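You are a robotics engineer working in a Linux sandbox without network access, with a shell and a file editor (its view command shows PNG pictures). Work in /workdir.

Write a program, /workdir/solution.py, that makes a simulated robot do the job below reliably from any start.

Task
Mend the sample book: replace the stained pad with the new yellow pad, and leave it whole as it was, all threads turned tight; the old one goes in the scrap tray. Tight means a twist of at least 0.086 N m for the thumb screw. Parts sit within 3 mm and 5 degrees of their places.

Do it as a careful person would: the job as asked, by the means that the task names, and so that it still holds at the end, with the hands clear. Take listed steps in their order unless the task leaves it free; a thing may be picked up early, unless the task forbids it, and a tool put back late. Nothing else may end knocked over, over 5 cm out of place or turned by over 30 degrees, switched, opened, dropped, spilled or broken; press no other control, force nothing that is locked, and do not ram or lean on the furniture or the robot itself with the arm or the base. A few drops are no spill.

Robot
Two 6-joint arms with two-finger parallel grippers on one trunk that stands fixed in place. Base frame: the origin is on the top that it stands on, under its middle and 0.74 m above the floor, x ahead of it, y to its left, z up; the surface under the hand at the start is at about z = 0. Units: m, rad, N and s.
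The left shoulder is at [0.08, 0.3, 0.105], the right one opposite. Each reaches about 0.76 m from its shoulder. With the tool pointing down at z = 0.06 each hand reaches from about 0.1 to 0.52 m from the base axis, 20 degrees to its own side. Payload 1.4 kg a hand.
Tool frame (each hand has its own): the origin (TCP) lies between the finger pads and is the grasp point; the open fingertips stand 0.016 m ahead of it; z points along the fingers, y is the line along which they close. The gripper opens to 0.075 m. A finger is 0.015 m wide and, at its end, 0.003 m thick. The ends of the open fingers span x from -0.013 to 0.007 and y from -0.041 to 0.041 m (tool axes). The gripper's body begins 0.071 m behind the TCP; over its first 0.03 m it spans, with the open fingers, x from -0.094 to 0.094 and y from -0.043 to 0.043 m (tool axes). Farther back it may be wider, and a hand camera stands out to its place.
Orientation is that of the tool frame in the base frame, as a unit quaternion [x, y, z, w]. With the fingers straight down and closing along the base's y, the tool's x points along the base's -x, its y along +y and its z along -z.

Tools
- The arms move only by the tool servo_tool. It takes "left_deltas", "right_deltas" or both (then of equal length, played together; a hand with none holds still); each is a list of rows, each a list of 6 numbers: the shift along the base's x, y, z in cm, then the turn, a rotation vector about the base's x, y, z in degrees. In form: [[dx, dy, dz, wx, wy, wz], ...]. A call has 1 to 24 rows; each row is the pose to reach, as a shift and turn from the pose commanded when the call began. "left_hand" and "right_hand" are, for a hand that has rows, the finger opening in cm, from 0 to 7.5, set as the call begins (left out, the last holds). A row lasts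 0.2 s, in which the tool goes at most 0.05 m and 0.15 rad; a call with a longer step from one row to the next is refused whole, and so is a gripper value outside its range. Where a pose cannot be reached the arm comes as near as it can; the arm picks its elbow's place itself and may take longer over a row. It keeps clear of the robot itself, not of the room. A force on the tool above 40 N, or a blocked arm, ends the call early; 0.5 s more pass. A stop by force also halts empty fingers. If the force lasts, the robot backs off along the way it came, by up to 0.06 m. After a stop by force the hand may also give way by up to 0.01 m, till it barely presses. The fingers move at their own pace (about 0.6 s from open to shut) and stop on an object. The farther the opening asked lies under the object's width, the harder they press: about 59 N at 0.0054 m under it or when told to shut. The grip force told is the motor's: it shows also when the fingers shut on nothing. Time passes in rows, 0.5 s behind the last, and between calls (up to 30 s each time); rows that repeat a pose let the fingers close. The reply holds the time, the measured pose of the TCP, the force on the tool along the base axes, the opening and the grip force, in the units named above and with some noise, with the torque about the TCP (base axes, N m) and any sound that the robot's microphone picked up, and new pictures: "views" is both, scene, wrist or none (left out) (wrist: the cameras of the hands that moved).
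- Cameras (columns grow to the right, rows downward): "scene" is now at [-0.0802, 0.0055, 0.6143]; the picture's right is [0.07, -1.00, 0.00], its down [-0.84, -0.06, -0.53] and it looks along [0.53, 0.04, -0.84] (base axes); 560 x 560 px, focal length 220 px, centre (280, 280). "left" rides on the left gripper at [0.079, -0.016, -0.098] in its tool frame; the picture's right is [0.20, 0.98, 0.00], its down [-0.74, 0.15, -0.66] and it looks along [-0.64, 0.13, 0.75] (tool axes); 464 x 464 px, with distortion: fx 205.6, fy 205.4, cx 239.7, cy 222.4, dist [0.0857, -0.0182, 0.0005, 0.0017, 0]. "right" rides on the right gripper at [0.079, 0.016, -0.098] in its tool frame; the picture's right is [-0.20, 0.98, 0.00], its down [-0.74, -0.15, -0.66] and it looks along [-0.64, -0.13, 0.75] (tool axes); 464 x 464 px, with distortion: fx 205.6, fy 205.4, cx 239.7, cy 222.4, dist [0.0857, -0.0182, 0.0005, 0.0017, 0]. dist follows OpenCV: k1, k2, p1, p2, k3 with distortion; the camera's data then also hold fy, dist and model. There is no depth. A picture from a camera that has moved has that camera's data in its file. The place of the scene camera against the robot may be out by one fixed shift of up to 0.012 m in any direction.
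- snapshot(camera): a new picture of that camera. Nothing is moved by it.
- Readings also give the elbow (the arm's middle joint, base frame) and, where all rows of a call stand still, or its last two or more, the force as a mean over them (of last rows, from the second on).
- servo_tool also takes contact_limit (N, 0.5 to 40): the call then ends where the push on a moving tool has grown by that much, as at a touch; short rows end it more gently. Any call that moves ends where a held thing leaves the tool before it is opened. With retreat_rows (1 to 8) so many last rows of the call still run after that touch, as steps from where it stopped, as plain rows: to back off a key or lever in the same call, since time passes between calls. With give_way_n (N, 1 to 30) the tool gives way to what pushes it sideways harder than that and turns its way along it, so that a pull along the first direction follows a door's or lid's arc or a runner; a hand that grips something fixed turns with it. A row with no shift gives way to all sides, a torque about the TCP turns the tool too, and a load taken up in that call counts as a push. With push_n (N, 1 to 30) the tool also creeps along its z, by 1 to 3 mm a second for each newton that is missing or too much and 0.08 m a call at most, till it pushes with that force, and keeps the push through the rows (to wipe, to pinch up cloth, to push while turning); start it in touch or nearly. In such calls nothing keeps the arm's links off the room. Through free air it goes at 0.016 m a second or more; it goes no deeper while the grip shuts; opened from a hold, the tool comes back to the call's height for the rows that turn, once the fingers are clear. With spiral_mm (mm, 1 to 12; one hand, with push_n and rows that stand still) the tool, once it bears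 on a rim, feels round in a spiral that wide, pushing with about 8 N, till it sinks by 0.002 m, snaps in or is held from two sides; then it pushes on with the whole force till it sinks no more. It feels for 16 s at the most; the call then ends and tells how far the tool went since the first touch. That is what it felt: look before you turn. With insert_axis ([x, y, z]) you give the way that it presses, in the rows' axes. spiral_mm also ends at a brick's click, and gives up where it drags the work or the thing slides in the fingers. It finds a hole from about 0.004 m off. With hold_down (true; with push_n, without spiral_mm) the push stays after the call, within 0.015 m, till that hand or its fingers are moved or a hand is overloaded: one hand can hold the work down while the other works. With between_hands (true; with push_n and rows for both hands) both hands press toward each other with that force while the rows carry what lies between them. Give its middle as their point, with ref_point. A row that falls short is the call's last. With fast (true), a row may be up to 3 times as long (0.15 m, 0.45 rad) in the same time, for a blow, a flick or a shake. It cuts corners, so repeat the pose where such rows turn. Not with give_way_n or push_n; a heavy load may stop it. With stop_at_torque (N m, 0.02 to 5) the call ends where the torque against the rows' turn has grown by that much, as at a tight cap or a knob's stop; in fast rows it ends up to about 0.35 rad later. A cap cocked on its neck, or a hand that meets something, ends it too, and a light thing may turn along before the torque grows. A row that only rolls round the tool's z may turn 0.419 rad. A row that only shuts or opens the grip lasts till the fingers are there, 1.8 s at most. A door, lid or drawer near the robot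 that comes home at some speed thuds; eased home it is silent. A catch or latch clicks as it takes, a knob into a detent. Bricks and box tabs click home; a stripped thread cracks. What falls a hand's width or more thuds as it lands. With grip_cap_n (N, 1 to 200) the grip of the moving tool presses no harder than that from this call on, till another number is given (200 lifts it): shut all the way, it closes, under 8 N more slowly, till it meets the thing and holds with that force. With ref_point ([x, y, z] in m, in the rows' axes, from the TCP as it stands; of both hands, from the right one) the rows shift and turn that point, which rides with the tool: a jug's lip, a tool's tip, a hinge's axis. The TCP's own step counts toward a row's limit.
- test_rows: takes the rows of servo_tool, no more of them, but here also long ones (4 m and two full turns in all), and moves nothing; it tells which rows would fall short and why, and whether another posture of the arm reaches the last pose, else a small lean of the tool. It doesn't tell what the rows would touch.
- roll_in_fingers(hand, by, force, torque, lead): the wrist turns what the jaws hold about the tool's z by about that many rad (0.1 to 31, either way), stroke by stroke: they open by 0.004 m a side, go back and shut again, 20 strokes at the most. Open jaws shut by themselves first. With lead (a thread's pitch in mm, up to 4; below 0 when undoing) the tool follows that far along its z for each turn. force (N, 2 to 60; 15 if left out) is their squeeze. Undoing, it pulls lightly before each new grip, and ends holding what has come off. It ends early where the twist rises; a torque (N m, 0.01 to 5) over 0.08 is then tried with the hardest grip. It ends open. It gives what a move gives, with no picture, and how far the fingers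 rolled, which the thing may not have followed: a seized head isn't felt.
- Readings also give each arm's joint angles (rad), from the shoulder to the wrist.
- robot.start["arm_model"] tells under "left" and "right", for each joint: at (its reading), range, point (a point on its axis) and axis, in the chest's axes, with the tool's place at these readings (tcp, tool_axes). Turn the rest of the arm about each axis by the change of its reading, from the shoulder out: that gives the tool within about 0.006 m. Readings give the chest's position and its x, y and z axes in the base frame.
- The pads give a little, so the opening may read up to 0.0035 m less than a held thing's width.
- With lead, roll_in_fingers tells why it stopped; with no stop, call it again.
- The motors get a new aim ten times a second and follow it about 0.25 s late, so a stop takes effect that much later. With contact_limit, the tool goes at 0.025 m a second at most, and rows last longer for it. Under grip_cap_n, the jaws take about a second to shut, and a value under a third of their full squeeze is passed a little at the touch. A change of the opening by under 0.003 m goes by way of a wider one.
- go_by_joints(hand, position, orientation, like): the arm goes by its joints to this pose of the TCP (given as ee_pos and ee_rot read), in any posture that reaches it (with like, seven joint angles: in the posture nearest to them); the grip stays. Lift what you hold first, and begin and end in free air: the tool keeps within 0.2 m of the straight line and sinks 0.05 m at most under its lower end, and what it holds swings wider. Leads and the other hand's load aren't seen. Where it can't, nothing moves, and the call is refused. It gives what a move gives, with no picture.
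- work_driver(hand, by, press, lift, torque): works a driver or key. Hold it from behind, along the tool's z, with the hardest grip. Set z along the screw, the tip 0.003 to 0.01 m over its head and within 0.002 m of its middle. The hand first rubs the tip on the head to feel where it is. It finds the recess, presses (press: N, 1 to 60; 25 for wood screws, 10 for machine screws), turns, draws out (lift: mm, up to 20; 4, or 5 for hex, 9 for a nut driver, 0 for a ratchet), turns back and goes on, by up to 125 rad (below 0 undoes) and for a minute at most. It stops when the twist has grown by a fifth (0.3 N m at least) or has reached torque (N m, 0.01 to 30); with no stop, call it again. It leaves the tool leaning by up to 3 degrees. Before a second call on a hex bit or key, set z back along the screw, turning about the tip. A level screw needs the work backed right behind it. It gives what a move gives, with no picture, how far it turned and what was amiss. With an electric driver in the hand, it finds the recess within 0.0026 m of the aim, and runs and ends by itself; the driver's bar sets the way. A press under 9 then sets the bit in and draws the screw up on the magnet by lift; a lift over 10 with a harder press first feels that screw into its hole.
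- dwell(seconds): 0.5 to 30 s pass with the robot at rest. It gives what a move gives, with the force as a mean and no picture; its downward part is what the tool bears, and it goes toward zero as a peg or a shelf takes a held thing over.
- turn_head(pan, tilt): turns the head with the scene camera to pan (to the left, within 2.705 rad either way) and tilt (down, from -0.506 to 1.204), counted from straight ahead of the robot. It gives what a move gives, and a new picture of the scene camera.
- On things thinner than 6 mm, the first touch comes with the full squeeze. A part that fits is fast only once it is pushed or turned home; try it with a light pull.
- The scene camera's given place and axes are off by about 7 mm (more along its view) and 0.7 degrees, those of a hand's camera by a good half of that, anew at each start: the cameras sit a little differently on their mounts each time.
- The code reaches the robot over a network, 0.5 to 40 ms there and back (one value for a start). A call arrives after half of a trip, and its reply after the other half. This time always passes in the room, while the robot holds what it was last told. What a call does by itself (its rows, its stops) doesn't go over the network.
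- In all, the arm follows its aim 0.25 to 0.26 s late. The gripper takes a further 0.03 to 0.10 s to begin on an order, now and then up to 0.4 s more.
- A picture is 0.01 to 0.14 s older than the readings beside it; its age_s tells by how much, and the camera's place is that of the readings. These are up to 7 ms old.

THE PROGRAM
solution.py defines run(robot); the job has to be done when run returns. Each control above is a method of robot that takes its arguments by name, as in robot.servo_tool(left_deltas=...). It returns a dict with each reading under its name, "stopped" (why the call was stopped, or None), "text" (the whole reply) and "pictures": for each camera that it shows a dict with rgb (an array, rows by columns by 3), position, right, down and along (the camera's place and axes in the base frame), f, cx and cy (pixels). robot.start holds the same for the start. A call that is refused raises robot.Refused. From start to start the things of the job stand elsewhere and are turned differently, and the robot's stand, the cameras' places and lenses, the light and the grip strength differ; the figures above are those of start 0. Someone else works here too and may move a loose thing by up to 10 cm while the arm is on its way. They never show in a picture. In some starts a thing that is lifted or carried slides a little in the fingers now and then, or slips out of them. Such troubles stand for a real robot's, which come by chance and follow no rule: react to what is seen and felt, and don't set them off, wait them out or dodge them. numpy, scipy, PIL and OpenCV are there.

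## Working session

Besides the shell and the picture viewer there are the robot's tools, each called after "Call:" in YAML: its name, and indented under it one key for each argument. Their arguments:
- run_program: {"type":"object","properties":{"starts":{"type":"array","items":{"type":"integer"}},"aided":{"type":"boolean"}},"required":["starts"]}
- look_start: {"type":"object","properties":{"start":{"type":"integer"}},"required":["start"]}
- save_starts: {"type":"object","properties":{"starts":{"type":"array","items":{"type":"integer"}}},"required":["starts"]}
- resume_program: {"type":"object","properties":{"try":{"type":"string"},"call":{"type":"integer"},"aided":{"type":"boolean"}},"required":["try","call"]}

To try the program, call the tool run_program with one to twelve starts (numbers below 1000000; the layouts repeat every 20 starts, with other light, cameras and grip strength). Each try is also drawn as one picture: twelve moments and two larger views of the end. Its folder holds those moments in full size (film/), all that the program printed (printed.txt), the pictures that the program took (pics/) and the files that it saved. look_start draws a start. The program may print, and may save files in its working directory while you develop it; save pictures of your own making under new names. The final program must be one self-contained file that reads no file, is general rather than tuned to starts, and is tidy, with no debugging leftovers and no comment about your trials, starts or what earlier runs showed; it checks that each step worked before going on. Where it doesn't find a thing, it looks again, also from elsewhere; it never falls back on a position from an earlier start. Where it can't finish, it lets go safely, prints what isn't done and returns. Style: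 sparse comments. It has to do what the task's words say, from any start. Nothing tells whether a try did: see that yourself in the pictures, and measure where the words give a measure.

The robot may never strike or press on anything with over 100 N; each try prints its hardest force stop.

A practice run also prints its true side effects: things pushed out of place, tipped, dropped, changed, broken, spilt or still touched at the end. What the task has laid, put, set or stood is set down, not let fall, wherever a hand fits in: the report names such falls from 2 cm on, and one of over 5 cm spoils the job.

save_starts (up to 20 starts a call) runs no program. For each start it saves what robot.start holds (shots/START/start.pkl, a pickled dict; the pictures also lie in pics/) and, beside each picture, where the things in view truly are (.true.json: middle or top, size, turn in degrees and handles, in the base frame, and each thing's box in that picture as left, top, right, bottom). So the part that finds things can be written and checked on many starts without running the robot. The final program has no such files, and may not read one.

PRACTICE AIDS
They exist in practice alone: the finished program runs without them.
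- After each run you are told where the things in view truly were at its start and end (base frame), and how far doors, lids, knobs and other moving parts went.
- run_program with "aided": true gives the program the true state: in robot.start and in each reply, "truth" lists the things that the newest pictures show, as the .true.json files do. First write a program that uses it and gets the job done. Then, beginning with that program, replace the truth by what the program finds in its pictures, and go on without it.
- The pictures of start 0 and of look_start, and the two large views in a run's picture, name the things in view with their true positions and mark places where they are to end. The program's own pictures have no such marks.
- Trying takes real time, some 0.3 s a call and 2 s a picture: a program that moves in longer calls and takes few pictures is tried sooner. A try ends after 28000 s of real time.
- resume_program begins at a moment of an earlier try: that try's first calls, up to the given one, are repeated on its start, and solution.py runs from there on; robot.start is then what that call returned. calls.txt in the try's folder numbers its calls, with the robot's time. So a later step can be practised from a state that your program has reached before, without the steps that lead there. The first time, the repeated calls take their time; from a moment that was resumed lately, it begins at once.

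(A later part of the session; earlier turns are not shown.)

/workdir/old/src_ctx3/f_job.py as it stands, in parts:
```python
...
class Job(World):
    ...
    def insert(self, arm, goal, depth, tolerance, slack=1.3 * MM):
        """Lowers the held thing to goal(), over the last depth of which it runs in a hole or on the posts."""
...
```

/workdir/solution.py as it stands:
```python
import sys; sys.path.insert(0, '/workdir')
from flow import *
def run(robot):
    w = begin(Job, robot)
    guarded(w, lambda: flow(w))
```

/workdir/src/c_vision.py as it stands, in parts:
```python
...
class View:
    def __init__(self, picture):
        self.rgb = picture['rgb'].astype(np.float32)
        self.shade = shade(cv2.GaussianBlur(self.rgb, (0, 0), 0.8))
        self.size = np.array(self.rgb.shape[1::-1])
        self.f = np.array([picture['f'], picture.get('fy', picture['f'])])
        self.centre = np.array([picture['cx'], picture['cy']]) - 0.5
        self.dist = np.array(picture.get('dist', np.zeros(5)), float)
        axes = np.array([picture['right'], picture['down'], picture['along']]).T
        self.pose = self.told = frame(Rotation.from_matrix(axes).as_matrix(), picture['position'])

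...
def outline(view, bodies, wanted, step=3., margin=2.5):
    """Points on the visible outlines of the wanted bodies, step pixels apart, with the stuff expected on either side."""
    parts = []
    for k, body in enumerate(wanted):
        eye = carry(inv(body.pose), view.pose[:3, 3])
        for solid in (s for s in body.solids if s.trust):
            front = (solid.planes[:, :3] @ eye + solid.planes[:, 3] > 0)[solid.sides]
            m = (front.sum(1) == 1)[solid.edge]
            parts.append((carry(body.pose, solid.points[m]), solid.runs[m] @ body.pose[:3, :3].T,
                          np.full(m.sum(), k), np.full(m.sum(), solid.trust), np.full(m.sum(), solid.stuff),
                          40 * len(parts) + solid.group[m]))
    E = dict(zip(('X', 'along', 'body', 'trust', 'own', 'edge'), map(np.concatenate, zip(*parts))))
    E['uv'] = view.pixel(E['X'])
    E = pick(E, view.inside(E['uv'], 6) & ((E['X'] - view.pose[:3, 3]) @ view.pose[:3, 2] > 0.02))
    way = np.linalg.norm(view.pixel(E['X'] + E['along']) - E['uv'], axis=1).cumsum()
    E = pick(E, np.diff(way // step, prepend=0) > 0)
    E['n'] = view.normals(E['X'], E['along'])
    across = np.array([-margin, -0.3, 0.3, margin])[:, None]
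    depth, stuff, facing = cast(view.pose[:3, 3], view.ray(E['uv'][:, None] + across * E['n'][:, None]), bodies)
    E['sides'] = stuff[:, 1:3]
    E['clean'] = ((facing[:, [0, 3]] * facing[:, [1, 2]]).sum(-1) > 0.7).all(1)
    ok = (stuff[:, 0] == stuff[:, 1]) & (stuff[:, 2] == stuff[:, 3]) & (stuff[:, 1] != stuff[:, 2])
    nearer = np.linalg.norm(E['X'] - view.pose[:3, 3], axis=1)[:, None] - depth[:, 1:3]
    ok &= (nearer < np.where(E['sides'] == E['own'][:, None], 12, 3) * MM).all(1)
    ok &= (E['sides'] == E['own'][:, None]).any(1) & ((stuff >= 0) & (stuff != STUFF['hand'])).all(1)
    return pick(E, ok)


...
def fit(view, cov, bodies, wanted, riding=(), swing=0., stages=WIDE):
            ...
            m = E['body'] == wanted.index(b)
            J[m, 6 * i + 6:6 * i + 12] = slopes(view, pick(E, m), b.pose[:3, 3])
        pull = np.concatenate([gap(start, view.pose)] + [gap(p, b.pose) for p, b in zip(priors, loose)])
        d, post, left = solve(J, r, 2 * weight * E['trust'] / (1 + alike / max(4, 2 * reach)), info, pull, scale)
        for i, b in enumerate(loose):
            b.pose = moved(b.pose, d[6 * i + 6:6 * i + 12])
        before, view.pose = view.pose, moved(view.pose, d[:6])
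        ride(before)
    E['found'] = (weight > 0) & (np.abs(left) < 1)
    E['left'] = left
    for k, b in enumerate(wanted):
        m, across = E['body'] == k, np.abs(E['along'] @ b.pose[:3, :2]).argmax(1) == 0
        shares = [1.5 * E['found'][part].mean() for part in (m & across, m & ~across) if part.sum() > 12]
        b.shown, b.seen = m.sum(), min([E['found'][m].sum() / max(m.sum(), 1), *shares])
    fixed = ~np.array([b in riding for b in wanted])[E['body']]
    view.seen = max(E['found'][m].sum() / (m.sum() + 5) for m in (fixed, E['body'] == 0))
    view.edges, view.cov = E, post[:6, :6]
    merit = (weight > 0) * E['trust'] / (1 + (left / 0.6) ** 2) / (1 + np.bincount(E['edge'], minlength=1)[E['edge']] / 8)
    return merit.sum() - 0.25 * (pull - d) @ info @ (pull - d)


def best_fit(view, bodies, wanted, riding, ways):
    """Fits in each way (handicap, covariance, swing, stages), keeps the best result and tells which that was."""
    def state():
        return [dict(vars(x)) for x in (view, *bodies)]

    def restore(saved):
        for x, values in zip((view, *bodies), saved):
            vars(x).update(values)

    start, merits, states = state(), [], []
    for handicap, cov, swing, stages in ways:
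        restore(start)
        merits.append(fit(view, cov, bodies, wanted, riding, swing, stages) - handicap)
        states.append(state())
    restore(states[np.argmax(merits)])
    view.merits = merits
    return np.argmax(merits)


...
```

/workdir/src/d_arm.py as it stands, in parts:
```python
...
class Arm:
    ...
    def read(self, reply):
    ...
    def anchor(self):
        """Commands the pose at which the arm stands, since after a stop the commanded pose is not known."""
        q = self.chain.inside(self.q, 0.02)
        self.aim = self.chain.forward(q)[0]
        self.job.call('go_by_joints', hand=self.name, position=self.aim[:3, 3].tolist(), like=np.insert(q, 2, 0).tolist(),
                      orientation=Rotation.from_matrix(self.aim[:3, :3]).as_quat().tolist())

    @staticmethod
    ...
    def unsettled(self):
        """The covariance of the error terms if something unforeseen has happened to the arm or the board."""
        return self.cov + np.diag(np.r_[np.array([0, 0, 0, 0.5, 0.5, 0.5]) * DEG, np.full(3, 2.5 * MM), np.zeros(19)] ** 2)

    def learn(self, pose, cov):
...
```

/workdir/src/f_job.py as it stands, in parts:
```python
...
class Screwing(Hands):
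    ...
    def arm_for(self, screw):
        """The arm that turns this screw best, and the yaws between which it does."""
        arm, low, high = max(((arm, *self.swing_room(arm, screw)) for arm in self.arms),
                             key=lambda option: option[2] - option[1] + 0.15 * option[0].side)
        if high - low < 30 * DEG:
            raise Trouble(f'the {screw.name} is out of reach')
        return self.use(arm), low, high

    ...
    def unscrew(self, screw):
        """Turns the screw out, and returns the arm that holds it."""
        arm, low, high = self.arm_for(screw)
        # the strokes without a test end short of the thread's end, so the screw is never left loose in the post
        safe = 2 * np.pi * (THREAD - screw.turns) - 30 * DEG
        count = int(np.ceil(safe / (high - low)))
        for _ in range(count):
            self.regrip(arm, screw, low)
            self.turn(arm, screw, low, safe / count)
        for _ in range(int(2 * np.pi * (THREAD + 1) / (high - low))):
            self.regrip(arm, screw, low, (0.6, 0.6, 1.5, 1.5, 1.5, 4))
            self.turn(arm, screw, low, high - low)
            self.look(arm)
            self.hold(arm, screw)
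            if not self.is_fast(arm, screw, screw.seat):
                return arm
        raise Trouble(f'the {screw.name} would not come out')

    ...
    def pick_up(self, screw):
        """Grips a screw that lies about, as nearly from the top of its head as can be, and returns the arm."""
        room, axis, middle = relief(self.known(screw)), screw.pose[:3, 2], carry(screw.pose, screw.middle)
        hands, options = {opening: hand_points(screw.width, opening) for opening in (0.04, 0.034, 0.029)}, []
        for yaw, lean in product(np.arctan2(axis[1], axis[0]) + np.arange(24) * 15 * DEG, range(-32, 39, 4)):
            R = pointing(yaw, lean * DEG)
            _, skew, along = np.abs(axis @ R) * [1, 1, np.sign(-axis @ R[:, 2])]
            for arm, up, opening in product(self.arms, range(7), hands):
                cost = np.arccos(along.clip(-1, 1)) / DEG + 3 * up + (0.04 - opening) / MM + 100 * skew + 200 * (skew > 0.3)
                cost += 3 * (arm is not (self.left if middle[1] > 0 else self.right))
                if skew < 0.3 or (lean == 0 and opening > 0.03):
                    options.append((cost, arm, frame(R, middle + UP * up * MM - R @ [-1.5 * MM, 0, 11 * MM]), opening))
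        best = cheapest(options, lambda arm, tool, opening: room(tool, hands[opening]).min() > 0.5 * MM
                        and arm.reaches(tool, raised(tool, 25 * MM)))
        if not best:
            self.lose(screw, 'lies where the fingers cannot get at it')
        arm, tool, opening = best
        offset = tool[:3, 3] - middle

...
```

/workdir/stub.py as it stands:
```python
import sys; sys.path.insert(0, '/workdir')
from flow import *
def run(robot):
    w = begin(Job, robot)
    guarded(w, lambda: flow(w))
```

```bash
cd /workdir; cat > build.py <<'E'
"""joins src/ into one file without the development hooks"""
import re, sys, glob, ast
parts = []
for f in sorted(glob.glob('/workdir/src/[a-f]_*.py')):
    s = re.sub(r'^from [a-f]_\w+ import \*\n', '', open(f).read(), flags=re.M)
    s = re.sub(r'^ *self\.(debug|save|hunted)\(.*\)\n', '', s, flags=re.M)
    s = re.sub(r'^.*  # dev\n', '', s, flags=re.M)
    parts.append(s.strip('\n'))
out = '\n\n\n'.join(parts) + '\n'
open(sys.argv[1] if len(sys.argv) > 1 else '/workdir/tmp/final.py', 'w').write(out)
for i, l in enumerate(out.split('\n')):
    if len(l) > 120: print('long', i + 1, len(l), l.strip()[:70])
tree = ast.parse(out)
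loads = {n.id for n in ast.walk(tree) if isinstance(n, ast.Name) and isinstance(n.ctx, ast.Load)} | {n.attr for n in ast.walk(tree) if isinstance(n, ast.Attribute) and isinstance(n.ctx, ast.Load)}
for n in ast.walk(tree):
    name = n.name if isinstance(n, (ast.FunctionDef, ast.ClassDef)) else n.attr if isinstance(n, ast.Attribute) else None
    if name and name not in loads and name not in ('run', '__init__'): print('unused', name, n.lineno)
for top in tree.body:
    if isinstance(top, ast.Assign):
        for n in ast.walk(top.targets[0]):
            if isinstance(n, ast.Name) and n.id not in loads: print('unused', n.id, n.lineno)
for fn in (n for n in ast.walk(tree) if isinstance(n, ast.FunctionDef)):
    ns = [n for n in ast.walk(fn) if isinstance(n, ast.Name)]
    used = {n.id for n in ns if isinstance(n.ctx, ast.Load)}
    for x in ({n.id for n in ns if isinstance(n.ctx, ast.Store)} | {a.arg for a in fn.args.args}) - used - {'_', 'self'}: print('unused local', x, fn.name)
print(len(out.split('\n')), 'lines', re.findall(r'debug|\.save|hunted|truth', out))
E
python - <<'E'
def sub(f,a,b):
    s=open(f).read(); assert s.count(a)==1,(f,a,s.count(a)); open(f,'w').write(s.replace(a,b))
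C='src/c_vision.py'
sub(C,"""    E['found'] = (weight > 0) & (np.abs(left) < 1)
    E['left'] = left
""","""    found = (weight > 0) & (np.abs(left) < 1)
    view.edges = dict(E, found=found, left=left)  # dev
""")
sub(C,"1.5 * E['found'][part].mean()","1.5 * found[part].mean()")
sub(C,"""        b.shown, b.seen = m.sum(), min([E['found'][m].sum() / max(m.sum(), 1), *shares])
""","""        b.seen = min([found[m].sum() / max(m.sum(), 1), *shares])
        b.shown = m.sum()  # dev
""")
sub(C,"max(E['found'][m].sum() / (m.sum() + 5)","max(found[m].sum() / (m.sum() + 5)")
sub(C,"""    view.edges, view.cov = E, post[:6, :6]
    merit = (weight > 0) * E['trust'] / (1 + (left / 0.6) ** 2) / (1 + np.bincount(E['edge'], minlength=1)[E['edge']] / 8)
""","""    view.cov, alike = post[:6, :6], np.bincount(E['edge'], minlength=1)[E['edge']]
    merit = (weight > 0) * E['trust'] / (1 + (left / 0.6) ** 2) / (1 + alike / 8)
""")
sub(C,"    view.merits = merits\n","    view.merits = merits  # dev\n")
sub(C,'''"""Points on the visible outlines of the wanted bodies, step pixels apart, with the stuff expected on either side."""''','''"""Points on the visible outlines of the wanted bodies, step pixels apart, with the stuff on either side."""''')
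E
python build.py
```

```text
long 778 122 self.job.call('go_by_joints', hand=self.name, position=self.aim[:3, 3]
long 956 123 return self.cov + np.diag(np.r_[np.array([0, 0, 0, 0.5, 0.5, 0.5]) * D
long 1490 124 cost = np.arccos(along.clip(-1, 1)) / DEG + 3 * up + (0.04 - opening) 
unused local low start
1793 lines []
```

```bash
cd /workdir; python - <<'E'
def sub(f,a,b):
    s=open(f).read(); assert s.count(a)==1,(f,a,s.count(a)); open(f,'w').write(s.replace(a,b))
D,F='src/d_arm.py','src/f_job.py'
sub(D,"""position=self.aim[:3, 3].tolist(), like=np.insert(q, 2, 0).tolist(),
                      orientation=Rotation.from_matrix(self.aim[:3, :3]).as_quat().tolist())""","""position=self.aim[:3, 3].tolist(),
                      orientation=Rotation.from_matrix(self.aim[:3, :3]).as_quat().tolist(),
                      like=np.insert(q, 2, 0).tolist())""")
sub(D,"""        return self.cov + np.diag(np.r_[np.array([0, 0, 0, 0.5, 0.5, 0.5]) * DEG, np.full(3, 2.5 * MM), np.zeros(19)] ** 2)
""","""        return self.cov + np.diag(np.repeat([0, 0.5 * DEG, 2.5 * MM, 0], [3, 3, 3, 19]) ** 2)
""")
sub(F,"""                cost = np.arccos(along.clip(-1, 1)) / DEG + 3 * up + (0.04 - opening) / MM + 100 * skew + 200 * (skew > 0.3)
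                cost += 3 * (arm is not (self.left if middle[1] > 0 else self.right))
""","""                cost = np.arccos(along.clip(-1, 1)) / DEG + 3 * up + (0.04 - opening) / MM + 100 * skew
                cost += 200 * (skew > 0.3) + 3 * (arm is not (self.left if middle[1] > 0 else self.right))
""")
sub(F,"""        arm, low, high = self.arm_for(screw)
        first = self""","""        arm, _, high = self.arm_for(screw)
        first = self""")
E
python build.py; cp stub.py solution.py
```

```text
1794 lines []
```

Call:
run_program:
  starts: [10,19,20,21,23,25,27,28,33,35,36,37]
  aided: true

```text
start 10: the program ran to its end; ended at 1317 s after 825 calls; force stops 0; side effects: none; picture: runs/027_start10/film.png
truly, at the start (base frame, m): blue pad middle [0.332, -0.027, 0.02], turned -90.0 degrees; green pad middle [0.332, -0.027, 0.029], turned -90.0 degrees; yellow pad middle [0.272, 0.198, 0.025], turned -90.0 degrees; titled cover middle [0.332, -0.027, 0.045], turned -90.0 degrees; thumb screw middle [0.347, 0.028, 0.049], turned -90.0 degrees; thumb screw middle [0.347, -0.082, 0.049], turned -90.0 degrees; stained pad middle [0.332, -0.027, 0.038], turned -90.0 degrees; scrap tray top [0.277, -0.252, 0.016], turned -90.0 degrees; scrap tray middle [0.277, -0.252, 0.023], turned -90.0 degrees; grey work board middle [0.357, -0.027, 0.012], turned -90.0 degrees; back cover middle [0.332, -0.027, 0.029], turned -90.0 degrees; leaflet middle [0.634, -0.1, 0.133], turned -93.0 degrees; blue paste cloth middle [0.282, -0.67, 0.027], its own corners [[0.344, -0.67, 0.015], [0.302, -0.746, 0.006], [0.351, -0.704, 0.006], [0.242, -0.579, 0.001]], 20% lying open; rag tray middle [0.387, -0.682, 0.007], turned -90.0 degrees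; yellow duster middle [0.514, -0.693, 0.024], its own corners [[0.421, -0.665, 0.007], [0.455, -0.715, 0.006], [0.565, -0.771, 0.006], [0.52, -0.592, 0.016]], 25% lying open
truly, at the end (base frame, m): blue pad middle [0.333, -0.028, 0.02], turned -90.0 degrees; green pad middle [0.333, -0.028, 0.029], turned -90.0 degrees; yellow pad middle [0.332, -0.027, 0.038], turned -90.0 degrees; titled cover middle [0.333, -0.028, 0.045], turned -91.0 degrees; thumb screw middle [0.348, 0.028, 0.049], turned 37.0 degrees; thumb screw middle [0.347, -0.082, 0.049], turned 10.0 degrees; stained pad middle [0.278, -0.253, 0.021], turned -90.0 degrees; scrap tray top [0.277, -0.252, 0.016], turned -90.0 degrees; scrap tray middle [0.277, -0.252, 0.023], turned -90.0 degrees; blue paste cloth middle [0.282, -0.67, 0.027], its own corners [[0.344, -0.67, 0.015], [0.302, -0.746, 0.006], [0.351, -0.704, 0.006], [0.242, -0.579, 0.001]], 20% lying open; back cover middle [0.332, -0.027, 0.029], turned -90.0 degrees; grey work board middle [0.357, -0.027, 0.012], turned -90.0 degrees; rag tray middle [0.387, -0.682, 0.007], turned -90.0 degrees; yellow duster middle [0.514, -0.693, 0.024], its own corners [[0.421, -0.665, 0.007], [0.455, -0.715, 0.006], [0.565, -0.771, 0.006], [0.52, -0.592, 0.016]], 25% lying open; leaflet middle [0.634, -0.1, 0.133], turned -93.0 degrees
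Trouble: the left thumb screw is not between the fingers as it should be.
Trouble: the left thumb screw does not stand in the block.

start 19: the program ran to its end; ended at 1099 s after 678 calls; force stops 0; side effects: none; picture: runs/027_start19/film.png
truly, at the start (base frame, m): blue pad middle [0.332, 0.073, 0.02], turned -90.0 degrees; green pad middle [0.332, 0.073, 0.029], turned -90.0 degrees; yellow pad middle [0.272, 0.298, 0.025], turned -90.0 degrees; titled cover middle [0.332, 0.073, 0.045], turned -90.0 degrees; thumb screw middle [0.347, 0.128, 0.049], turned -90.0 degrees; thumb screw middle [0.347, 0.018, 0.049], turned -90.0 degrees; stained pad middle [0.332, 0.073, 0.038], turned -90.0 degrees; scrap tray top [0.277, -0.152, 0.016], turned -90.0 degrees; scrap tray middle [0.277, -0.152, 0.023], turned -90.0 degrees; grey work board middle [0.357, 0.073, 0.012], turned -90.0 degrees; back cover middle [0.332, 0.073, 0.029], turned -90.0 degrees; rag tray middle [0.387, -0.582, 0.007], turned -90.0 degrees; blue paste cloth middle [0.282, -0.57, 0.027], its own corners [[0.344, -0.57, 0.015], [0.302, -0.646, 0.006], [0.351, -0.604, 0.006], [0.242, -0.479, 0.001]], 20% lying open; leaflet middle [0.635, 0.062, 0.133], turned -86.0 degrees; yellow duster middle [0.514, -0.593, 0.024], its own corners [[0.421, -0.565, 0.007], [0.455, -0.615, 0.006], [0.565, -0.671, 0.006], [0.52, -0.492, 0.016]], 25% lying open
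truly, at the end (base frame, m): blue pad middle [0.332, 0.073, 0.02], turned -90.0 degrees; green pad middle [0.332, 0.073, 0.029], turned -90.0 degrees; yellow pad middle [0.332, 0.074, 0.038], turned -90.0 degrees; titled cover middle [0.332, 0.073, 0.045], turned -91.0 degrees; thumb screw middle [0.347, 0.128, 0.049], turned 1.0 degrees; thumb screw middle [0.347, 0.018, 0.049], turned 13.0 degrees; stained pad middle [0.278, -0.15, 0.021], turned -90.0 degrees; scrap tray top [0.277, -0.152, 0.016], turned -90.0 degrees; blue paste cloth middle [0.282, -0.57, 0.027], its own corners [[0.344, -0.57, 0.015], [0.302, -0.646, 0.006], [0.351, -0.604, 0.006], [0.242, -0.479, 0.001]], 20% lying open; scrap tray middle [0.277, -0.152, 0.023], turned -90.0 degrees; rag tray middle [0.387, -0.582, 0.007], turned -90.0 degrees; back cover middle [0.332, 0.073, 0.029], turned -90.0 degrees; grey work board middle [0.357, 0.073, 0.012], turned -90.0 degrees; yellow duster middle [0.514, -0.593, 0.024], its own corners [[0.421, -0.565, 0.007], [0.455, -0.615, 0.006], [0.565, -0.671, 0.006], [0.52, -0.492, 0.016]], 25% lying open; leaflet middle [0.635, 0.062, 0.133], turned -86.0 degrees

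start 20: the program ran to its end; ended at 1184 s after 734 calls; force stops 0; side effects: none; picture: runs/027_start20/film.png
truly, at the start (base frame, m): blue pad middle [0.332, 0.023, 0.02], turned -90.0 degrees; green pad middle [0.332, 0.023, 0.029], turned -90.0 degrees; yellow pad middle [0.272, 0.248, 0.025], turned -90.0 degrees; titled cover middle [0.332, 0.023, 0.045], turned -90.0 degrees; thumb screw middle [0.347, 0.078, 0.049], turned -90.0 degrees; thumb screw middle [0.347, -0.032, 0.049], turned -90.0 degrees; stained pad middle [0.332, 0.023, 0.038], turned -90.0 degrees; scrap tray top [0.277, -0.202, 0.016], turned -90.0 degrees; scrap tray middle [0.277, -0.202, 0.023], turned -90.0 degrees; leaflet middle [0.635, 0.119, 0.133], turned -92.0 degrees; grey work board middle [0.357, 0.023, 0.012], turned -90.0 degrees; back cover middle [0.332, 0.023, 0.029], turned -90.0 degrees; blue paste cloth middle [0.282, -0.62, 0.027], its own corners [[0.344, -0.62, 0.015], [0.302, -0.696, 0.006], [0.351, -0.654, 0.006], [0.242, -0.529, 0.001]], 20% lying open; rag tray middle [0.387, -0.632, 0.007], turned -90.0 degrees; yellow duster middle [0.514, -0.643, 0.024], its own corners [[0.421, -0.615, 0.007], [0.455, -0.665, 0.006], [0.565, -0.721, 0.006], [0.52, -0.542, 0.016]], 25% lying open
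truly, at the end (base frame, m): blue pad middle [0.332, 0.023, 0.02], turned -90.0 degrees; green pad middle [0.332, 0.023, 0.029], turned -90.0 degrees; yellow pad middle [0.332, 0.024, 0.038], turned -90.0 degrees; titled cover middle [0.332, 0.024, 0.045], turned -90.0 degrees; thumb screw middle [0.347, 0.078, 0.049], turned 9.0 degrees; thumb screw middle [0.347, -0.032, 0.049], turned -11.0 degrees; stained pad middle [0.276, -0.201, 0.021], turned -90.0 degrees; scrap tray top [0.277, -0.202, 0.016], turned -90.0 degrees; scrap tray middle [0.277, -0.202, 0.023], turned -90.0 degrees; blue paste cloth middle [0.282, -0.62, 0.027], its own corners [[0.344, -0.62, 0.015], [0.302, -0.696, 0.006], [0.351, -0.654, 0.006], [0.242, -0.529, 0.001]], 20% lying open; rag tray middle [0.387, -0.632, 0.007], turned -90.0 degrees; back cover middle [0.332, 0.023, 0.029], turned -90.0 degrees; grey work board middle [0.357, 0.023, 0.012], turned -90.0 degrees; yellow duster middle [0.514, -0.643, 0.024], its own corners [[0.421, -0.615, 0.007], [0.455, -0.665, 0.006], [0.565, -0.721, 0.006], [0.52, -0.542, 0.016]], 25% lying open; leaflet middle [0.635, 0.119, 0.133], turned -92.0 degrees
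Trouble: the cover slipped out of the fingers.

start 21: the program ran to its end; ended at 1140 s after 719 calls; force stops 0; side effects: none; picture: runs/027_start21/film.png
truly, at the start (base frame, m): blue pad middle [0.332, 0.023, 0.02], turned -90.0 degrees; green pad middle [0.332, 0.023, 0.029], turned -90.0 degrees; yellow pad middle [0.272, 0.248, 0.025], turned -90.0 degrees; titled cover middle [0.332, 0.023, 0.045], turned -90.0 degrees; thumb screw middle [0.347, 0.078, 0.049], turned -90.0 degrees; thumb screw middle [0.347, -0.032, 0.049], turned -90.0 degrees; stained pad middle [0.332, 0.023, 0.038], turned -90.0 degrees; scrap tray top [0.277, -0.202, 0.016], turned -90.0 degrees; scrap tray middle [0.277, -0.202, 0.023], turned -90.0 degrees; grey work board middle [0.357, 0.023, 0.012], turned -90.0 degrees; back cover middle [0.332, 0.023, 0.029], turned -90.0 degrees; leaflet middle [0.634, 0.02, 0.133], turned -87.0 degrees; blue paste cloth middle [0.282, -0.62, 0.027], its own corners [[0.344, -0.62, 0.015], [0.302, -0.696, 0.006], [0.351, -0.654, 0.006], [0.242, -0.529, 0.001]], 20% lying open; rag tray middle [0.387, -0.632, 0.007], turned -90.0 degrees; yellow duster middle [0.514, -0.643, 0.024], its own corners [[0.421, -0.615, 0.007], [0.455, -0.665, 0.006], [0.565, -0.721, 0.006], [0.52, -0.542, 0.016]], 25% lying open
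truly, at the end (base frame, m): blue pad middle [0.333, 0.023, 0.02], turned -90.0 degrees; green pad middle [0.333, 0.023, 0.029], turned -90.0 degrees; yellow pad middle [0.332, 0.023, 0.038], turned -90.0 degrees; titled cover middle [0.332, 0.024, 0.045], turned -91.0 degrees; thumb screw middle [0.347, 0.078, 0.049], turned 5.0 degrees; thumb screw middle [0.346, -0.032, 0.049], turned -2.0 degrees; stained pad middle [0.279, -0.204, 0.021], turned -89.0 degrees; scrap tray top [0.277, -0.202, 0.016], turned -90.0 degrees; scrap tray middle [0.277, -0.202, 0.023], turned -90.0 degrees; blue paste cloth middle [0.282, -0.62, 0.027], its own corners [[0.344, -0.62, 0.015], [0.302, -0.696, 0.006], [0.351, -0.654, 0.006], [0.242, -0.529, 0.001]], 20% lying open; rag tray middle [0.387, -0.632, 0.007], turned -90.0 degrees; back cover middle [0.332, 0.023, 0.029], turned -90.0 degrees; grey work board middle [0.357, 0.023, 0.012], turned -90.0 degrees; yellow duster middle [0.514, -0.643, 0.024], its own corners [[0.421, -0.615, 0.007], [0.455, -0.665, 0.006], [0.565, -0.721, 0.006], [0.52, -0.542, 0.016]], 25% lying open

start 23: the program ran to its end; ended at 1193 s after 767 calls; force stops 0; side effects: none; picture: runs/027_start23/film.png
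truly, at the start (base frame, m): blue pad middle [0.332, -0.027, 0.02], turned -90.0 degrees; green pad middle [0.332, -0.027, 0.029], turned -90.0 degrees; yellow pad middle [0.272, 0.198, 0.025], turned -90.0 degrees; titled cover middle [0.332, -0.027, 0.045], turned -90.0 degrees; thumb screw middle [0.347, 0.028, 0.049], turned -90.0 degrees; thumb screw middle [0.347, -0.082, 0.049], turned -90.0 degrees; stained pad middle [0.332, -0.027, 0.038], turned -90.0 degrees; scrap tray top [0.277, -0.252, 0.016], turned -90.0 degrees; scrap tray middle [0.277, -0.252, 0.023], turned -90.0 degrees; grey work board middle [0.357, -0.027, 0.012], turned -90.0 degrees; back cover middle [0.332, -0.027, 0.029], turned -90.0 degrees; leaflet middle [0.648, -0.024, 0.133], turned -90.0 degrees; blue paste cloth middle [0.282, -0.67, 0.027], its own corners [[0.344, -0.67, 0.015], [0.302, -0.746, 0.006], [0.351, -0.704, 0.006], [0.242, -0.579, 0.001]], 20% lying open; rag tray middle [0.387, -0.682, 0.007], turned -90.0 degrees; yellow duster middle [0.514, -0.693, 0.024], its own corners [[0.421, -0.665, 0.007], [0.455, -0.715, 0.006], [0.565, -0.771, 0.006], [0.52, -0.592, 0.016]], 25% lying open
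truly, at the end (base frame, m): blue pad middle [0.332, -0.027, 0.02], turned -90.0 degrees; green pad middle [0.332, -0.027, 0.029], turned -90.0 degrees; yellow pad middle [0.331, -0.026, 0.038], turned -91.0 degrees; titled cover middle [0.332, -0.027, 0.045], turned -91.0 degrees; thumb screw middle [0.347, 0.028, 0.049], turned 17.0 degrees; thumb screw middle [0.347, -0.082, 0.049], turned -160.0 degrees; stained pad middle [0.277, -0.253, 0.021], turned -90.0 degrees; scrap tray top [0.277, -0.252, 0.016], turned -90.0 degrees; scrap tray middle [0.277, -0.252, 0.023], turned -90.0 degrees; blue paste cloth middle [0.282, -0.67, 0.027], its own corners [[0.344, -0.67, 0.015], [0.302, -0.746, 0.006], [0.351, -0.704, 0.006], [0.242, -0.579, 0.001]], 20% lying open; back cover middle [0.332, -0.027, 0.029], turned -90.0 degrees; grey work board middle [0.357, -0.027, 0.012], turned -90.0 degrees; rag tray middle [0.387, -0.682, 0.007], turned -90.0 degrees; yellow duster middle [0.514, -0.693, 0.024], its own corners [[0.421, -0.665, 0.007], [0.455, -0.715, 0.006], [0.565, -0.771, 0.006], [0.52, -0.592, 0.016]], 25% lying open

start 25: the program ran to its end; ended at 1539 s after 960 calls; force stops 0; side effects: none; picture: runs/027_start25/film.png
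truly, at the start (base frame, m): blue pad middle [0.282, 0.123, 0.02], turned -90.0 degrees; green pad middle [0.282, 0.123, 0.029], turned -90.0 degrees; yellow pad middle [0.222, 0.348, 0.025], turned -90.0 degrees; titled cover middle [0.282, 0.123, 0.045], turned -90.0 degrees; thumb screw middle [0.297, 0.178, 0.049], turned -90.0 degrees; thumb screw middle [0.297, 0.068, 0.049], turned -90.0 degrees; stained pad middle [0.282, 0.123, 0.038], turned -90.0 degrees; scrap tray top [0.227, -0.102, 0.016], turned -90.0 degrees; grey work board middle [0.307, 0.123, 0.012], turned -90.0 degrees; back cover middle [0.282, 0.123, 0.029], turned -90.0 degrees; leaflet middle [0.592, 0.131, 0.133], turned -92.0 degrees; rag tray middle [0.337, -0.532, 0.007], turned -90.0 degrees; scrap tray middle [0.227, -0.102, 0.023], turned -90.0 degrees; yellow duster middle [0.464, -0.543, 0.024], its own corners [[0.371, -0.515, 0.007], [0.405, -0.565, 0.006], [0.515, -0.621, 0.006], [0.47, -0.442, 0.016]], 25% lying open
truly, at the end (base frame, m): blue pad middle [0.282, 0.123, 0.02], turned -90.0 degrees; green pad middle [0.282, 0.123, 0.029], turned -90.0 degrees; yellow pad middle [0.282, 0.124, 0.038], turned -90.0 degrees; titled cover middle [0.283, 0.124, 0.045], turned -91.0 degrees; thumb screw middle [0.297, 0.178, 0.049], turned 18.0 degrees; thumb screw middle [0.297, 0.068, 0.049], turned 128.0 degrees; stained pad middle [0.226, -0.104, 0.021], turned -90.0 degrees; scrap tray top [0.227, -0.102, 0.016], turned -90.0 degrees; blue paste cloth middle [0.232, -0.52, 0.027], its own corners [[0.294, -0.52, 0.015], [0.252, -0.596, 0.006], [0.301, -0.554, 0.006], [0.192, -0.429, 0.001]], 20% lying open; rag tray middle [0.337, -0.532, 0.007], turned -90.0 degrees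; back cover middle [0.282, 0.123, 0.029], turned -90.0 degrees; grey work board middle [0.307, 0.123, 0.012], turned -90.0 degrees; scrap tray middle [0.227, -0.102, 0.023], turned -90.0 degrees; yellow duster middle [0.464, -0.543, 0.024], its own corners [[0.371, -0.515, 0.007], [0.405, -0.565, 0.006], [0.515, -0.621, 0.006], [0.47, -0.442, 0.016]], 25% lying open; leaflet middle [0.592, 0.131, 0.133], turned -92.0 degrees
Trouble: the right thumb screw slipped out of the fingers.
Trouble: the right thumb screw slipped out of the fingers.

start 27: the program ran to its end; ended at 1046 s after 632 calls; force stops 0; side effects: none; picture: runs/027_start27/film.png
truly, at the start (base frame, m): blue pad middle [0.332, 0.123, 0.02], turned -90.0 degrees; green pad middle [0.332, 0.123, 0.029], turned -90.0 degrees; yellow pad middle [0.272, 0.348, 0.025], turned -90.0 degrees; titled cover middle [0.332, 0.123, 0.045], turned -90.0 degrees; thumb screw middle [0.347, 0.178, 0.049], turned -90.0 degrees; thumb screw middle [0.347, 0.068, 0.049], turned -90.0 degrees; stained pad middle [0.332, 0.123, 0.038], turned -90.0 degrees; scrap tray top [0.277, -0.102, 0.016], turned -90.0 degrees; grey work board middle [0.357, 0.123, 0.012], turned -90.0 degrees; back cover middle [0.332, 0.123, 0.029], turned -90.0 degrees; scrap tray middle [0.277, -0.102, 0.023], turned -90.0 degrees; rag tray middle [0.387, -0.532, 0.007], turned -90.0 degrees; blue paste cloth middle [0.282, -0.52, 0.027], its own corners [[0.344, -0.52, 0.015], [0.302, -0.596, 0.006], [0.351, -0.554, 0.006], [0.242, -0.429, 0.001]], 20% lying open; leaflet middle [0.637, 0.117, 0.133], turned -93.0 degrees; yellow duster middle [0.514, -0.543, 0.024], its own corners [[0.421, -0.515,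 0.007], [0.455, -0.565, 0.006], [0.565, -0.621, 0.006], [0.52, -0.442, 0.016]], 25% lying open
truly, at the end (base frame, m): blue pad middle [0.332, 0.123, 0.02], turned -90.0 degrees; green pad middle [0.333, 0.123, 0.029], turned -90.0 degrees; yellow pad middle [0.333, 0.124, 0.038], turned -90.0 degrees; titled cover middle [0.333, 0.123, 0.045], turned -90.0 degrees; thumb screw middle [0.348, 0.178, 0.049], turned 18.0 degrees; thumb screw middle [0.347, 0.068, 0.049], turned 14.0 degrees; stained pad middle [0.278, -0.102, 0.021], turned -90.0 degrees; scrap tray top [0.277, -0.102, 0.016], turned -90.0 degrees; blue paste cloth middle [0.282, -0.52, 0.027], its own corners [[0.344, -0.52, 0.015], [0.302, -0.596, 0.006], [0.351, -0.554, 0.006], [0.242, -0.429, 0.001]], 20% lying open; rag tray middle [0.387, -0.532, 0.007], turned -90.0 degrees; back cover middle [0.332, 0.123, 0.029], turned -90.0 degrees; grey work board middle [0.357, 0.123, 0.012], turned -90.0 degrees; scrap tray middle [0.277, -0.102, 0.023], turned -90.0 degrees; yellow duster middle [0.514, -0.543, 0.024], its own corners [[0.421, -0.515, 0.007], [0.455, -0.565, 0.006], [0.565, -0.621, 0.006], [0.52, -0.442, 0.016]], 25% lying open; leaflet middle [0.637, 0.117, 0.133], turned -93.0 degrees

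start 28: the program ran to its end; ended at 1801 s after 1092 calls; force stops 0; side effects: none; picture: runs/027_start28/film.png
truly, at the start (base frame, m): blue pad middle [0.332, 0.023, 0.02], turned -90.0 degrees; green pad middle [0.332, 0.023, 0.029], turned -90.0 degrees; yellow pad middle [0.272, 0.248, 0.025], turned -90.0 degrees; titled cover middle [0.332, 0.023, 0.045], turned -90.0 degrees; thumb screw middle [0.347, 0.078, 0.049], turned -90.0 degrees; thumb screw middle [0.347, -0.032, 0.049], turned -90.0 degrees; stained pad middle [0.332, 0.023, 0.038], turned -90.0 degrees; scrap tray top [0.277, -0.202, 0.016], turned -90.0 degrees; scrap tray middle [0.277, -0.202, 0.023], turned -90.0 degrees; grey work board middle [0.357, 0.023, 0.012], turned -90.0 degrees; back cover middle [0.332, 0.023, 0.029], turned -90.0 degrees; blue paste cloth middle [0.282, -0.62, 0.027], its own corners [[0.344, -0.62, 0.015], [0.302, -0.696, 0.006], [0.351, -0.654, 0.006], [0.242, -0.529, 0.001]], 20% lying open; rag tray middle [0.387, -0.632, 0.007], turned -90.0 degrees; leaflet middle [0.648, -0.016, 0.133], turned -91.0 degrees; yellow duster middle [0.514, -0.643, 0.024], its own corners [[0.421, -0.615, 0.007], [0.455, -0.665, 0.006], [0.565, -0.721, 0.006], [0.52, -0.542, 0.016]], 25% lying open
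truly, at the end (base frame, m): blue pad middle [0.332, 0.023, 0.02], turned -90.0 degrees; green pad middle [0.332, 0.023, 0.029], turned -90.0 degrees; yellow pad middle [0.333, 0.024, 0.038], turned -90.0 degrees; titled cover middle [0.333, 0.024, 0.045], turned -90.0 degrees; thumb screw middle [0.348, 0.078, 0.049], turned -170.0 degrees; thumb screw middle [0.347, -0.032, 0.049], turned -13.0 degrees; stained pad middle [0.278, -0.201, 0.021], turned -90.0 degrees; scrap tray top [0.277, -0.202, 0.016], turned -90.0 degrees; scrap tray middle [0.277, -0.202, 0.023], turned -90.0 degrees; blue paste cloth middle [0.282, -0.62, 0.027], its own corners [[0.344, -0.62, 0.015], [0.302, -0.696, 0.006], [0.351, -0.654, 0.006], [0.242, -0.529, 0.001]], 20% lying open; rag tray middle [0.387, -0.632, 0.007], turned -90.0 degrees; back cover middle [0.332, 0.024, 0.029], turned -90.0 degrees; grey work board middle [0.357, 0.023, 0.012], turned -90.0 degrees; yellow duster middle [0.514, -0.643, 0.024], its own corners [[0.421, -0.615, 0.007], [0.455, -0.665, 0.006], [0.565, -0.721, 0.006], [0.52, -0.542, 0.016]], 25% lying open
Trouble: the new pad slipped out of the fingers.
Trouble: the cover slipped out of the fingers.
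Trouble: the left thumb screw is not between the fingers as it should be.

start 33: the program ran to its end; ended at 1068 s after 651 calls; force stops 0; side effects: none; picture: runs/027_start33/film.png
truly, at the start (base frame, m): blue pad middle [0.332, -0.027, 0.02], turned -90.0 degrees; green pad middle [0.332, -0.027, 0.029], turned -90.0 degrees; yellow pad middle [0.272, 0.198, 0.025], turned -90.0 degrees; titled cover middle [0.332, -0.027, 0.045], turned -90.0 degrees; thumb screw middle [0.347, 0.028, 0.049], turned -90.0 degrees; thumb screw middle [0.347, -0.082, 0.049], turned -90.0 degrees; stained pad middle [0.332, -0.027, 0.038], turned -90.0 degrees; scrap tray top [0.277, -0.252, 0.016], turned -90.0 degrees; scrap tray middle [0.277, -0.252, 0.023], turned -90.0 degrees; grey work board middle [0.357, -0.027, 0.012], turned -90.0 degrees; back cover middle [0.332, -0.027, 0.029], turned -90.0 degrees; leaflet middle [0.636, -0.038, 0.133], turned -93.0 degrees; blue paste cloth middle [0.282, -0.67, 0.027], its own corners [[0.344, -0.67, 0.015], [0.302, -0.746, 0.006], [0.351, -0.704, 0.006], [0.242, -0.579, 0.001]], 20% lying open; rag tray middle [0.387, -0.682, 0.007], turned -90.0 degrees; yellow duster middle [0.514, -0.693, 0.024], its own corners [[0.421, -0.665, 0.007], [0.455, -0.715, 0.006], [0.565, -0.771, 0.006], [0.52, -0.592, 0.016]], 25% lying open
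truly, at the end (base frame, m): blue pad middle [0.333, -0.027, 0.02], turned -90.0 degrees; green pad middle [0.333, -0.027, 0.029], turned -90.0 degrees; yellow pad middle [0.332, -0.027, 0.038], turned -91.0 degrees; titled cover middle [0.332, -0.027, 0.045], turned -90.0 degrees; thumb screw middle [0.347, 0.028, 0.049], turned 9.0 degrees; thumb screw middle [0.347, -0.082, 0.049], turned 8.0 degrees; stained pad middle [0.277, -0.252, 0.021], turned -90.0 degrees; scrap tray top [0.277, -0.252, 0.016], turned -90.0 degrees; scrap tray middle [0.277, -0.252, 0.023], turned -90.0 degrees; blue paste cloth middle [0.282, -0.67, 0.027], its own corners [[0.344, -0.67, 0.015], [0.302, -0.746, 0.006], [0.351, -0.704, 0.006], [0.242, -0.579, 0.001]], 20% lying open; back cover middle [0.332, -0.027, 0.029], turned -90.0 degrees; grey work board middle [0.357, -0.027, 0.012], turned -90.0 degrees; rag tray middle [0.387, -0.682, 0.007], turned -90.0 degrees; yellow duster middle [0.514, -0.693, 0.024], its own corners [[0.421, -0.665, 0.007], [0.455, -0.715, 0.006], [0.565, -0.771, 0.006], [0.52, -0.592, 0.016]], 25% lying open

start 35: the program ran to its end; ended at 1420 s after 879 calls; force stops 0; side effects: none; picture: runs/027_start35/film.png
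truly, at the start (base frame, m): blue pad middle [0.282, 0.023, 0.02], turned -90.0 degrees; green pad middle [0.282, 0.023, 0.029], turned -90.0 degrees; yellow pad middle [0.222, 0.248, 0.025], turned -90.0 degrees; titled cover middle [0.282, 0.023, 0.045], turned -90.0 degrees; thumb screw middle [0.297, 0.078, 0.049], turned -90.0 degrees; thumb screw middle [0.297, -0.032, 0.049], turned -90.0 degrees; stained pad middle [0.282, 0.023, 0.038], turned -90.0 degrees; scrap tray top [0.227, -0.202, 0.016], turned -90.0 degrees; scrap tray middle [0.227, -0.202, 0.023], turned -90.0 degrees; grey work board middle [0.307, 0.023, 0.012], turned -90.0 degrees; back cover middle [0.282, 0.023, 0.029], turned -90.0 degrees; leaflet middle [0.581, 0.028, 0.133], turned -93.0 degrees; rag tray middle [0.337, -0.632, 0.007], turned -90.0 degrees; yellow duster middle [0.464, -0.643, 0.024], its own corners [[0.371, -0.615, 0.007], [0.405, -0.665, 0.006], [0.515, -0.721, 0.006], [0.47, -0.542, 0.016]], 25% lying open; blue paste cloth middle [0.232, -0.62, 0.027], its own corners [[0.294, -0.62, 0.015], [0.252, -0.696, 0.006], [0.301, -0.654, 0.006], [0.192, -0.529, 0.001]], 20% lying open
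truly, at the end (base frame, m): blue pad middle [0.282, 0.023, 0.02], turned -90.0 degrees; green pad middle [0.282, 0.023, 0.029], turned -90.0 degrees; yellow pad middle [0.282, 0.024, 0.038], turned -90.0 degrees; titled cover middle [0.282, 0.024, 0.045], turned -91.0 degrees; thumb screw middle [0.297, 0.078, 0.049], turned 155.0 degrees; thumb screw middle [0.297, -0.032, 0.049], turned 8.0 degrees; stained pad middle [0.228, -0.202, 0.021], turned -90.0 degrees; scrap tray top [0.227, -0.202, 0.016], turned -90.0 degrees; scrap tray middle [0.227, -0.202, 0.023], turned -90.0 degrees; blue paste cloth middle [0.232, -0.62, 0.027], its own corners [[0.294, -0.62, 0.015], [0.252, -0.696, 0.006], [0.301, -0.654, 0.006], [0.192, -0.529, 0.001]], 20% lying open; rag tray middle [0.337, -0.632, 0.007], turned -90.0 degrees; back cover middle [0.282, 0.023, 0.029], turned -90.0 degrees; grey work board middle [0.307, 0.023, 0.012], turned -90.0 degrees; yellow duster middle [0.464, -0.643, 0.024], its own corners [[0.371, -0.615, 0.007], [0.405, -0.665, 0.006], [0.515, -0.721, 0.006], [0.47, -0.542, 0.016]], 25% lying open; leaflet middle [0.581, 0.028, 0.133], turned -93.0 degrees
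Trouble: the left thumb screw is not between the fingers as it should be.

start 36: the program ran to its end; ended at 1196 s after 777 calls; force stops 0; side effects: none; picture: runs/027_start36/film.png
truly, at the start (base frame, m): blue pad middle [0.332, -0.027, 0.02], turned -90.0 degrees; green pad middle [0.332, -0.027, 0.029], turned -90.0 degrees; yellow pad middle [0.272, 0.198, 0.025], turned -90.0 degrees; titled cover middle [0.332, -0.027, 0.045], turned -90.0 degrees; thumb screw middle [0.347, 0.028, 0.049], turned -90.0 degrees; thumb screw middle [0.347, -0.082, 0.049], turned -90.0 degrees; stained pad middle [0.332, -0.027, 0.038], turned -90.0 degrees; scrap tray top [0.277, -0.252, 0.016], turned -90.0 degrees; scrap tray middle [0.277, -0.252, 0.023], turned -90.0 degrees; grey work board middle [0.357, -0.027, 0.012], turned -90.0 degrees; back cover middle [0.332, -0.027, 0.029], turned -90.0 degrees; leaflet middle [0.638, -0.052, 0.133], turned -93.0 degrees; blue paste cloth middle [0.282, -0.67, 0.027], its own corners [[0.344, -0.67, 0.015], [0.302, -0.746, 0.006], [0.351, -0.704, 0.006], [0.242, -0.579, 0.001]], 20% lying open; rag tray middle [0.387, -0.682, 0.007], turned -90.0 degrees; yellow duster middle [0.514, -0.693, 0.024], its own corners [[0.421, -0.665, 0.007], [0.455, -0.715, 0.006], [0.565, -0.771, 0.006], [0.52, -0.592, 0.016]], 25% lying open
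truly, at the end (base frame, m): blue pad middle [0.333, -0.027, 0.02], turned -90.0 degrees; green pad middle [0.333, -0.027, 0.029], turned -90.0 degrees; yellow pad middle [0.333, -0.027, 0.038], turned -90.0 degrees; titled cover middle [0.333, -0.027, 0.045], turned -90.0 degrees; thumb screw middle [0.348, 0.028, 0.049], turned 18.0 degrees; thumb screw middle [0.347, -0.082, 0.049], turned 8.0 degrees; stained pad middle [0.278, -0.252, 0.021], turned -90.0 degrees; scrap tray top [0.277, -0.252, 0.016], turned -90.0 degrees; scrap tray middle [0.277, -0.252, 0.023], turned -90.0 degrees; back cover middle [0.332, -0.027, 0.029], turned -90.0 degrees; blue paste cloth middle [0.282, -0.67, 0.027], its own corners [[0.344, -0.67, 0.015], [0.302, -0.746, 0.006], [0.351, -0.704, 0.006], [0.242, -0.579, 0.001]], 20% lying open; grey work board middle [0.357, -0.027, 0.012], turned -90.0 degrees; rag tray middle [0.387, -0.682, 0.007], turned -90.0 degrees; yellow duster middle [0.514, -0.693, 0.024], its own corners [[0.421, -0.665, 0.007], [0.455, -0.715, 0.006], [0.565, -0.771, 0.006], [0.52, -0.592, 0.016]], 25% lying open

start 37: the program ran to its end; ended at 1077 s after 681 calls; force stops 0; side effects: none; picture: runs/027_start37/film.png
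truly, at the start (base frame, m): blue pad middle [0.332, 0.023, 0.02], turned -90.0 degrees; green pad middle [0.332, 0.023, 0.029], turned -90.0 degrees; yellow pad middle [0.272, 0.248, 0.025], turned -90.0 degrees; titled cover middle [0.332, 0.023, 0.045], turned -90.0 degrees; thumb screw middle [0.347, 0.078, 0.049], turned -90.0 degrees; thumb screw middle [0.347, -0.032, 0.049], turned -90.0 degrees; stained pad middle [0.332, 0.023, 0.038], turned -90.0 degrees; scrap tray top [0.277, -0.202, 0.016], turned -90.0 degrees; scrap tray middle [0.277, -0.202, 0.023], turned -90.0 degrees; grey work board middle [0.357, 0.023, 0.012], turned -90.0 degrees; back cover middle [0.332, 0.023, 0.029], turned -90.0 degrees; blue paste cloth middle [0.282, -0.62, 0.027], its own corners [[0.344, -0.62, 0.015], [0.302, -0.696, 0.006], [0.351, -0.654, 0.006], [0.242, -0.529, 0.001]], 20% lying open; rag tray middle [0.387, -0.632, 0.007], turned -90.0 degrees; leaflet middle [0.637, 0.005, 0.133], turned -91.0 degrees; yellow duster middle [0.514, -0.643, 0.024], its own corners [[0.421, -0.615, 0.007], [0.455, -0.665, 0.006], [0.565, -0.721, 0.006], [0.52, -0.542, 0.016]], 25% lying open
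truly, at the end (base frame, m): blue pad middle [0.332, 0.023, 0.02], turned -91.0 degrees; green pad middle [0.332, 0.023, 0.029], turned -91.0 degrees; yellow pad middle [0.331, 0.024, 0.038], turned -91.0 degrees; titled cover middle [0.331, 0.023, 0.045], turned -91.0 degrees; thumb screw middle [0.347, 0.078, 0.049], turned 12.0 degrees; thumb screw middle [0.346, -0.032, 0.049], turned -20.0 degrees; stained pad middle [0.278, -0.203, 0.021], turned -91.0 degrees; scrap tray top [0.277, -0.202, 0.016], turned -90.0 degrees; scrap tray middle [0.277, -0.202, 0.023], turned -90.0 degrees; blue paste cloth middle [0.282, -0.62, 0.027], its own corners [[0.344, -0.62, 0.015], [0.302, -0.696, 0.006], [0.351, -0.654, 0.006], [0.242, -0.529, 0.001]], 20% lying open; rag tray middle [0.387, -0.632, 0.007], turned -90.0 degrees; back cover middle [0.332, 0.023, 0.029], turned -90.0 degrees; grey work board middle [0.357, 0.023, 0.012], turned -90.0 degrees; yellow duster middle [0.514, -0.643, 0.024], its own corners [[0.421, -0.615, 0.007], [0.455, -0.665, 0.006], [0.565, -0.721, 0.006], [0.52, -0.542, 0.016]], 25% lying open
```

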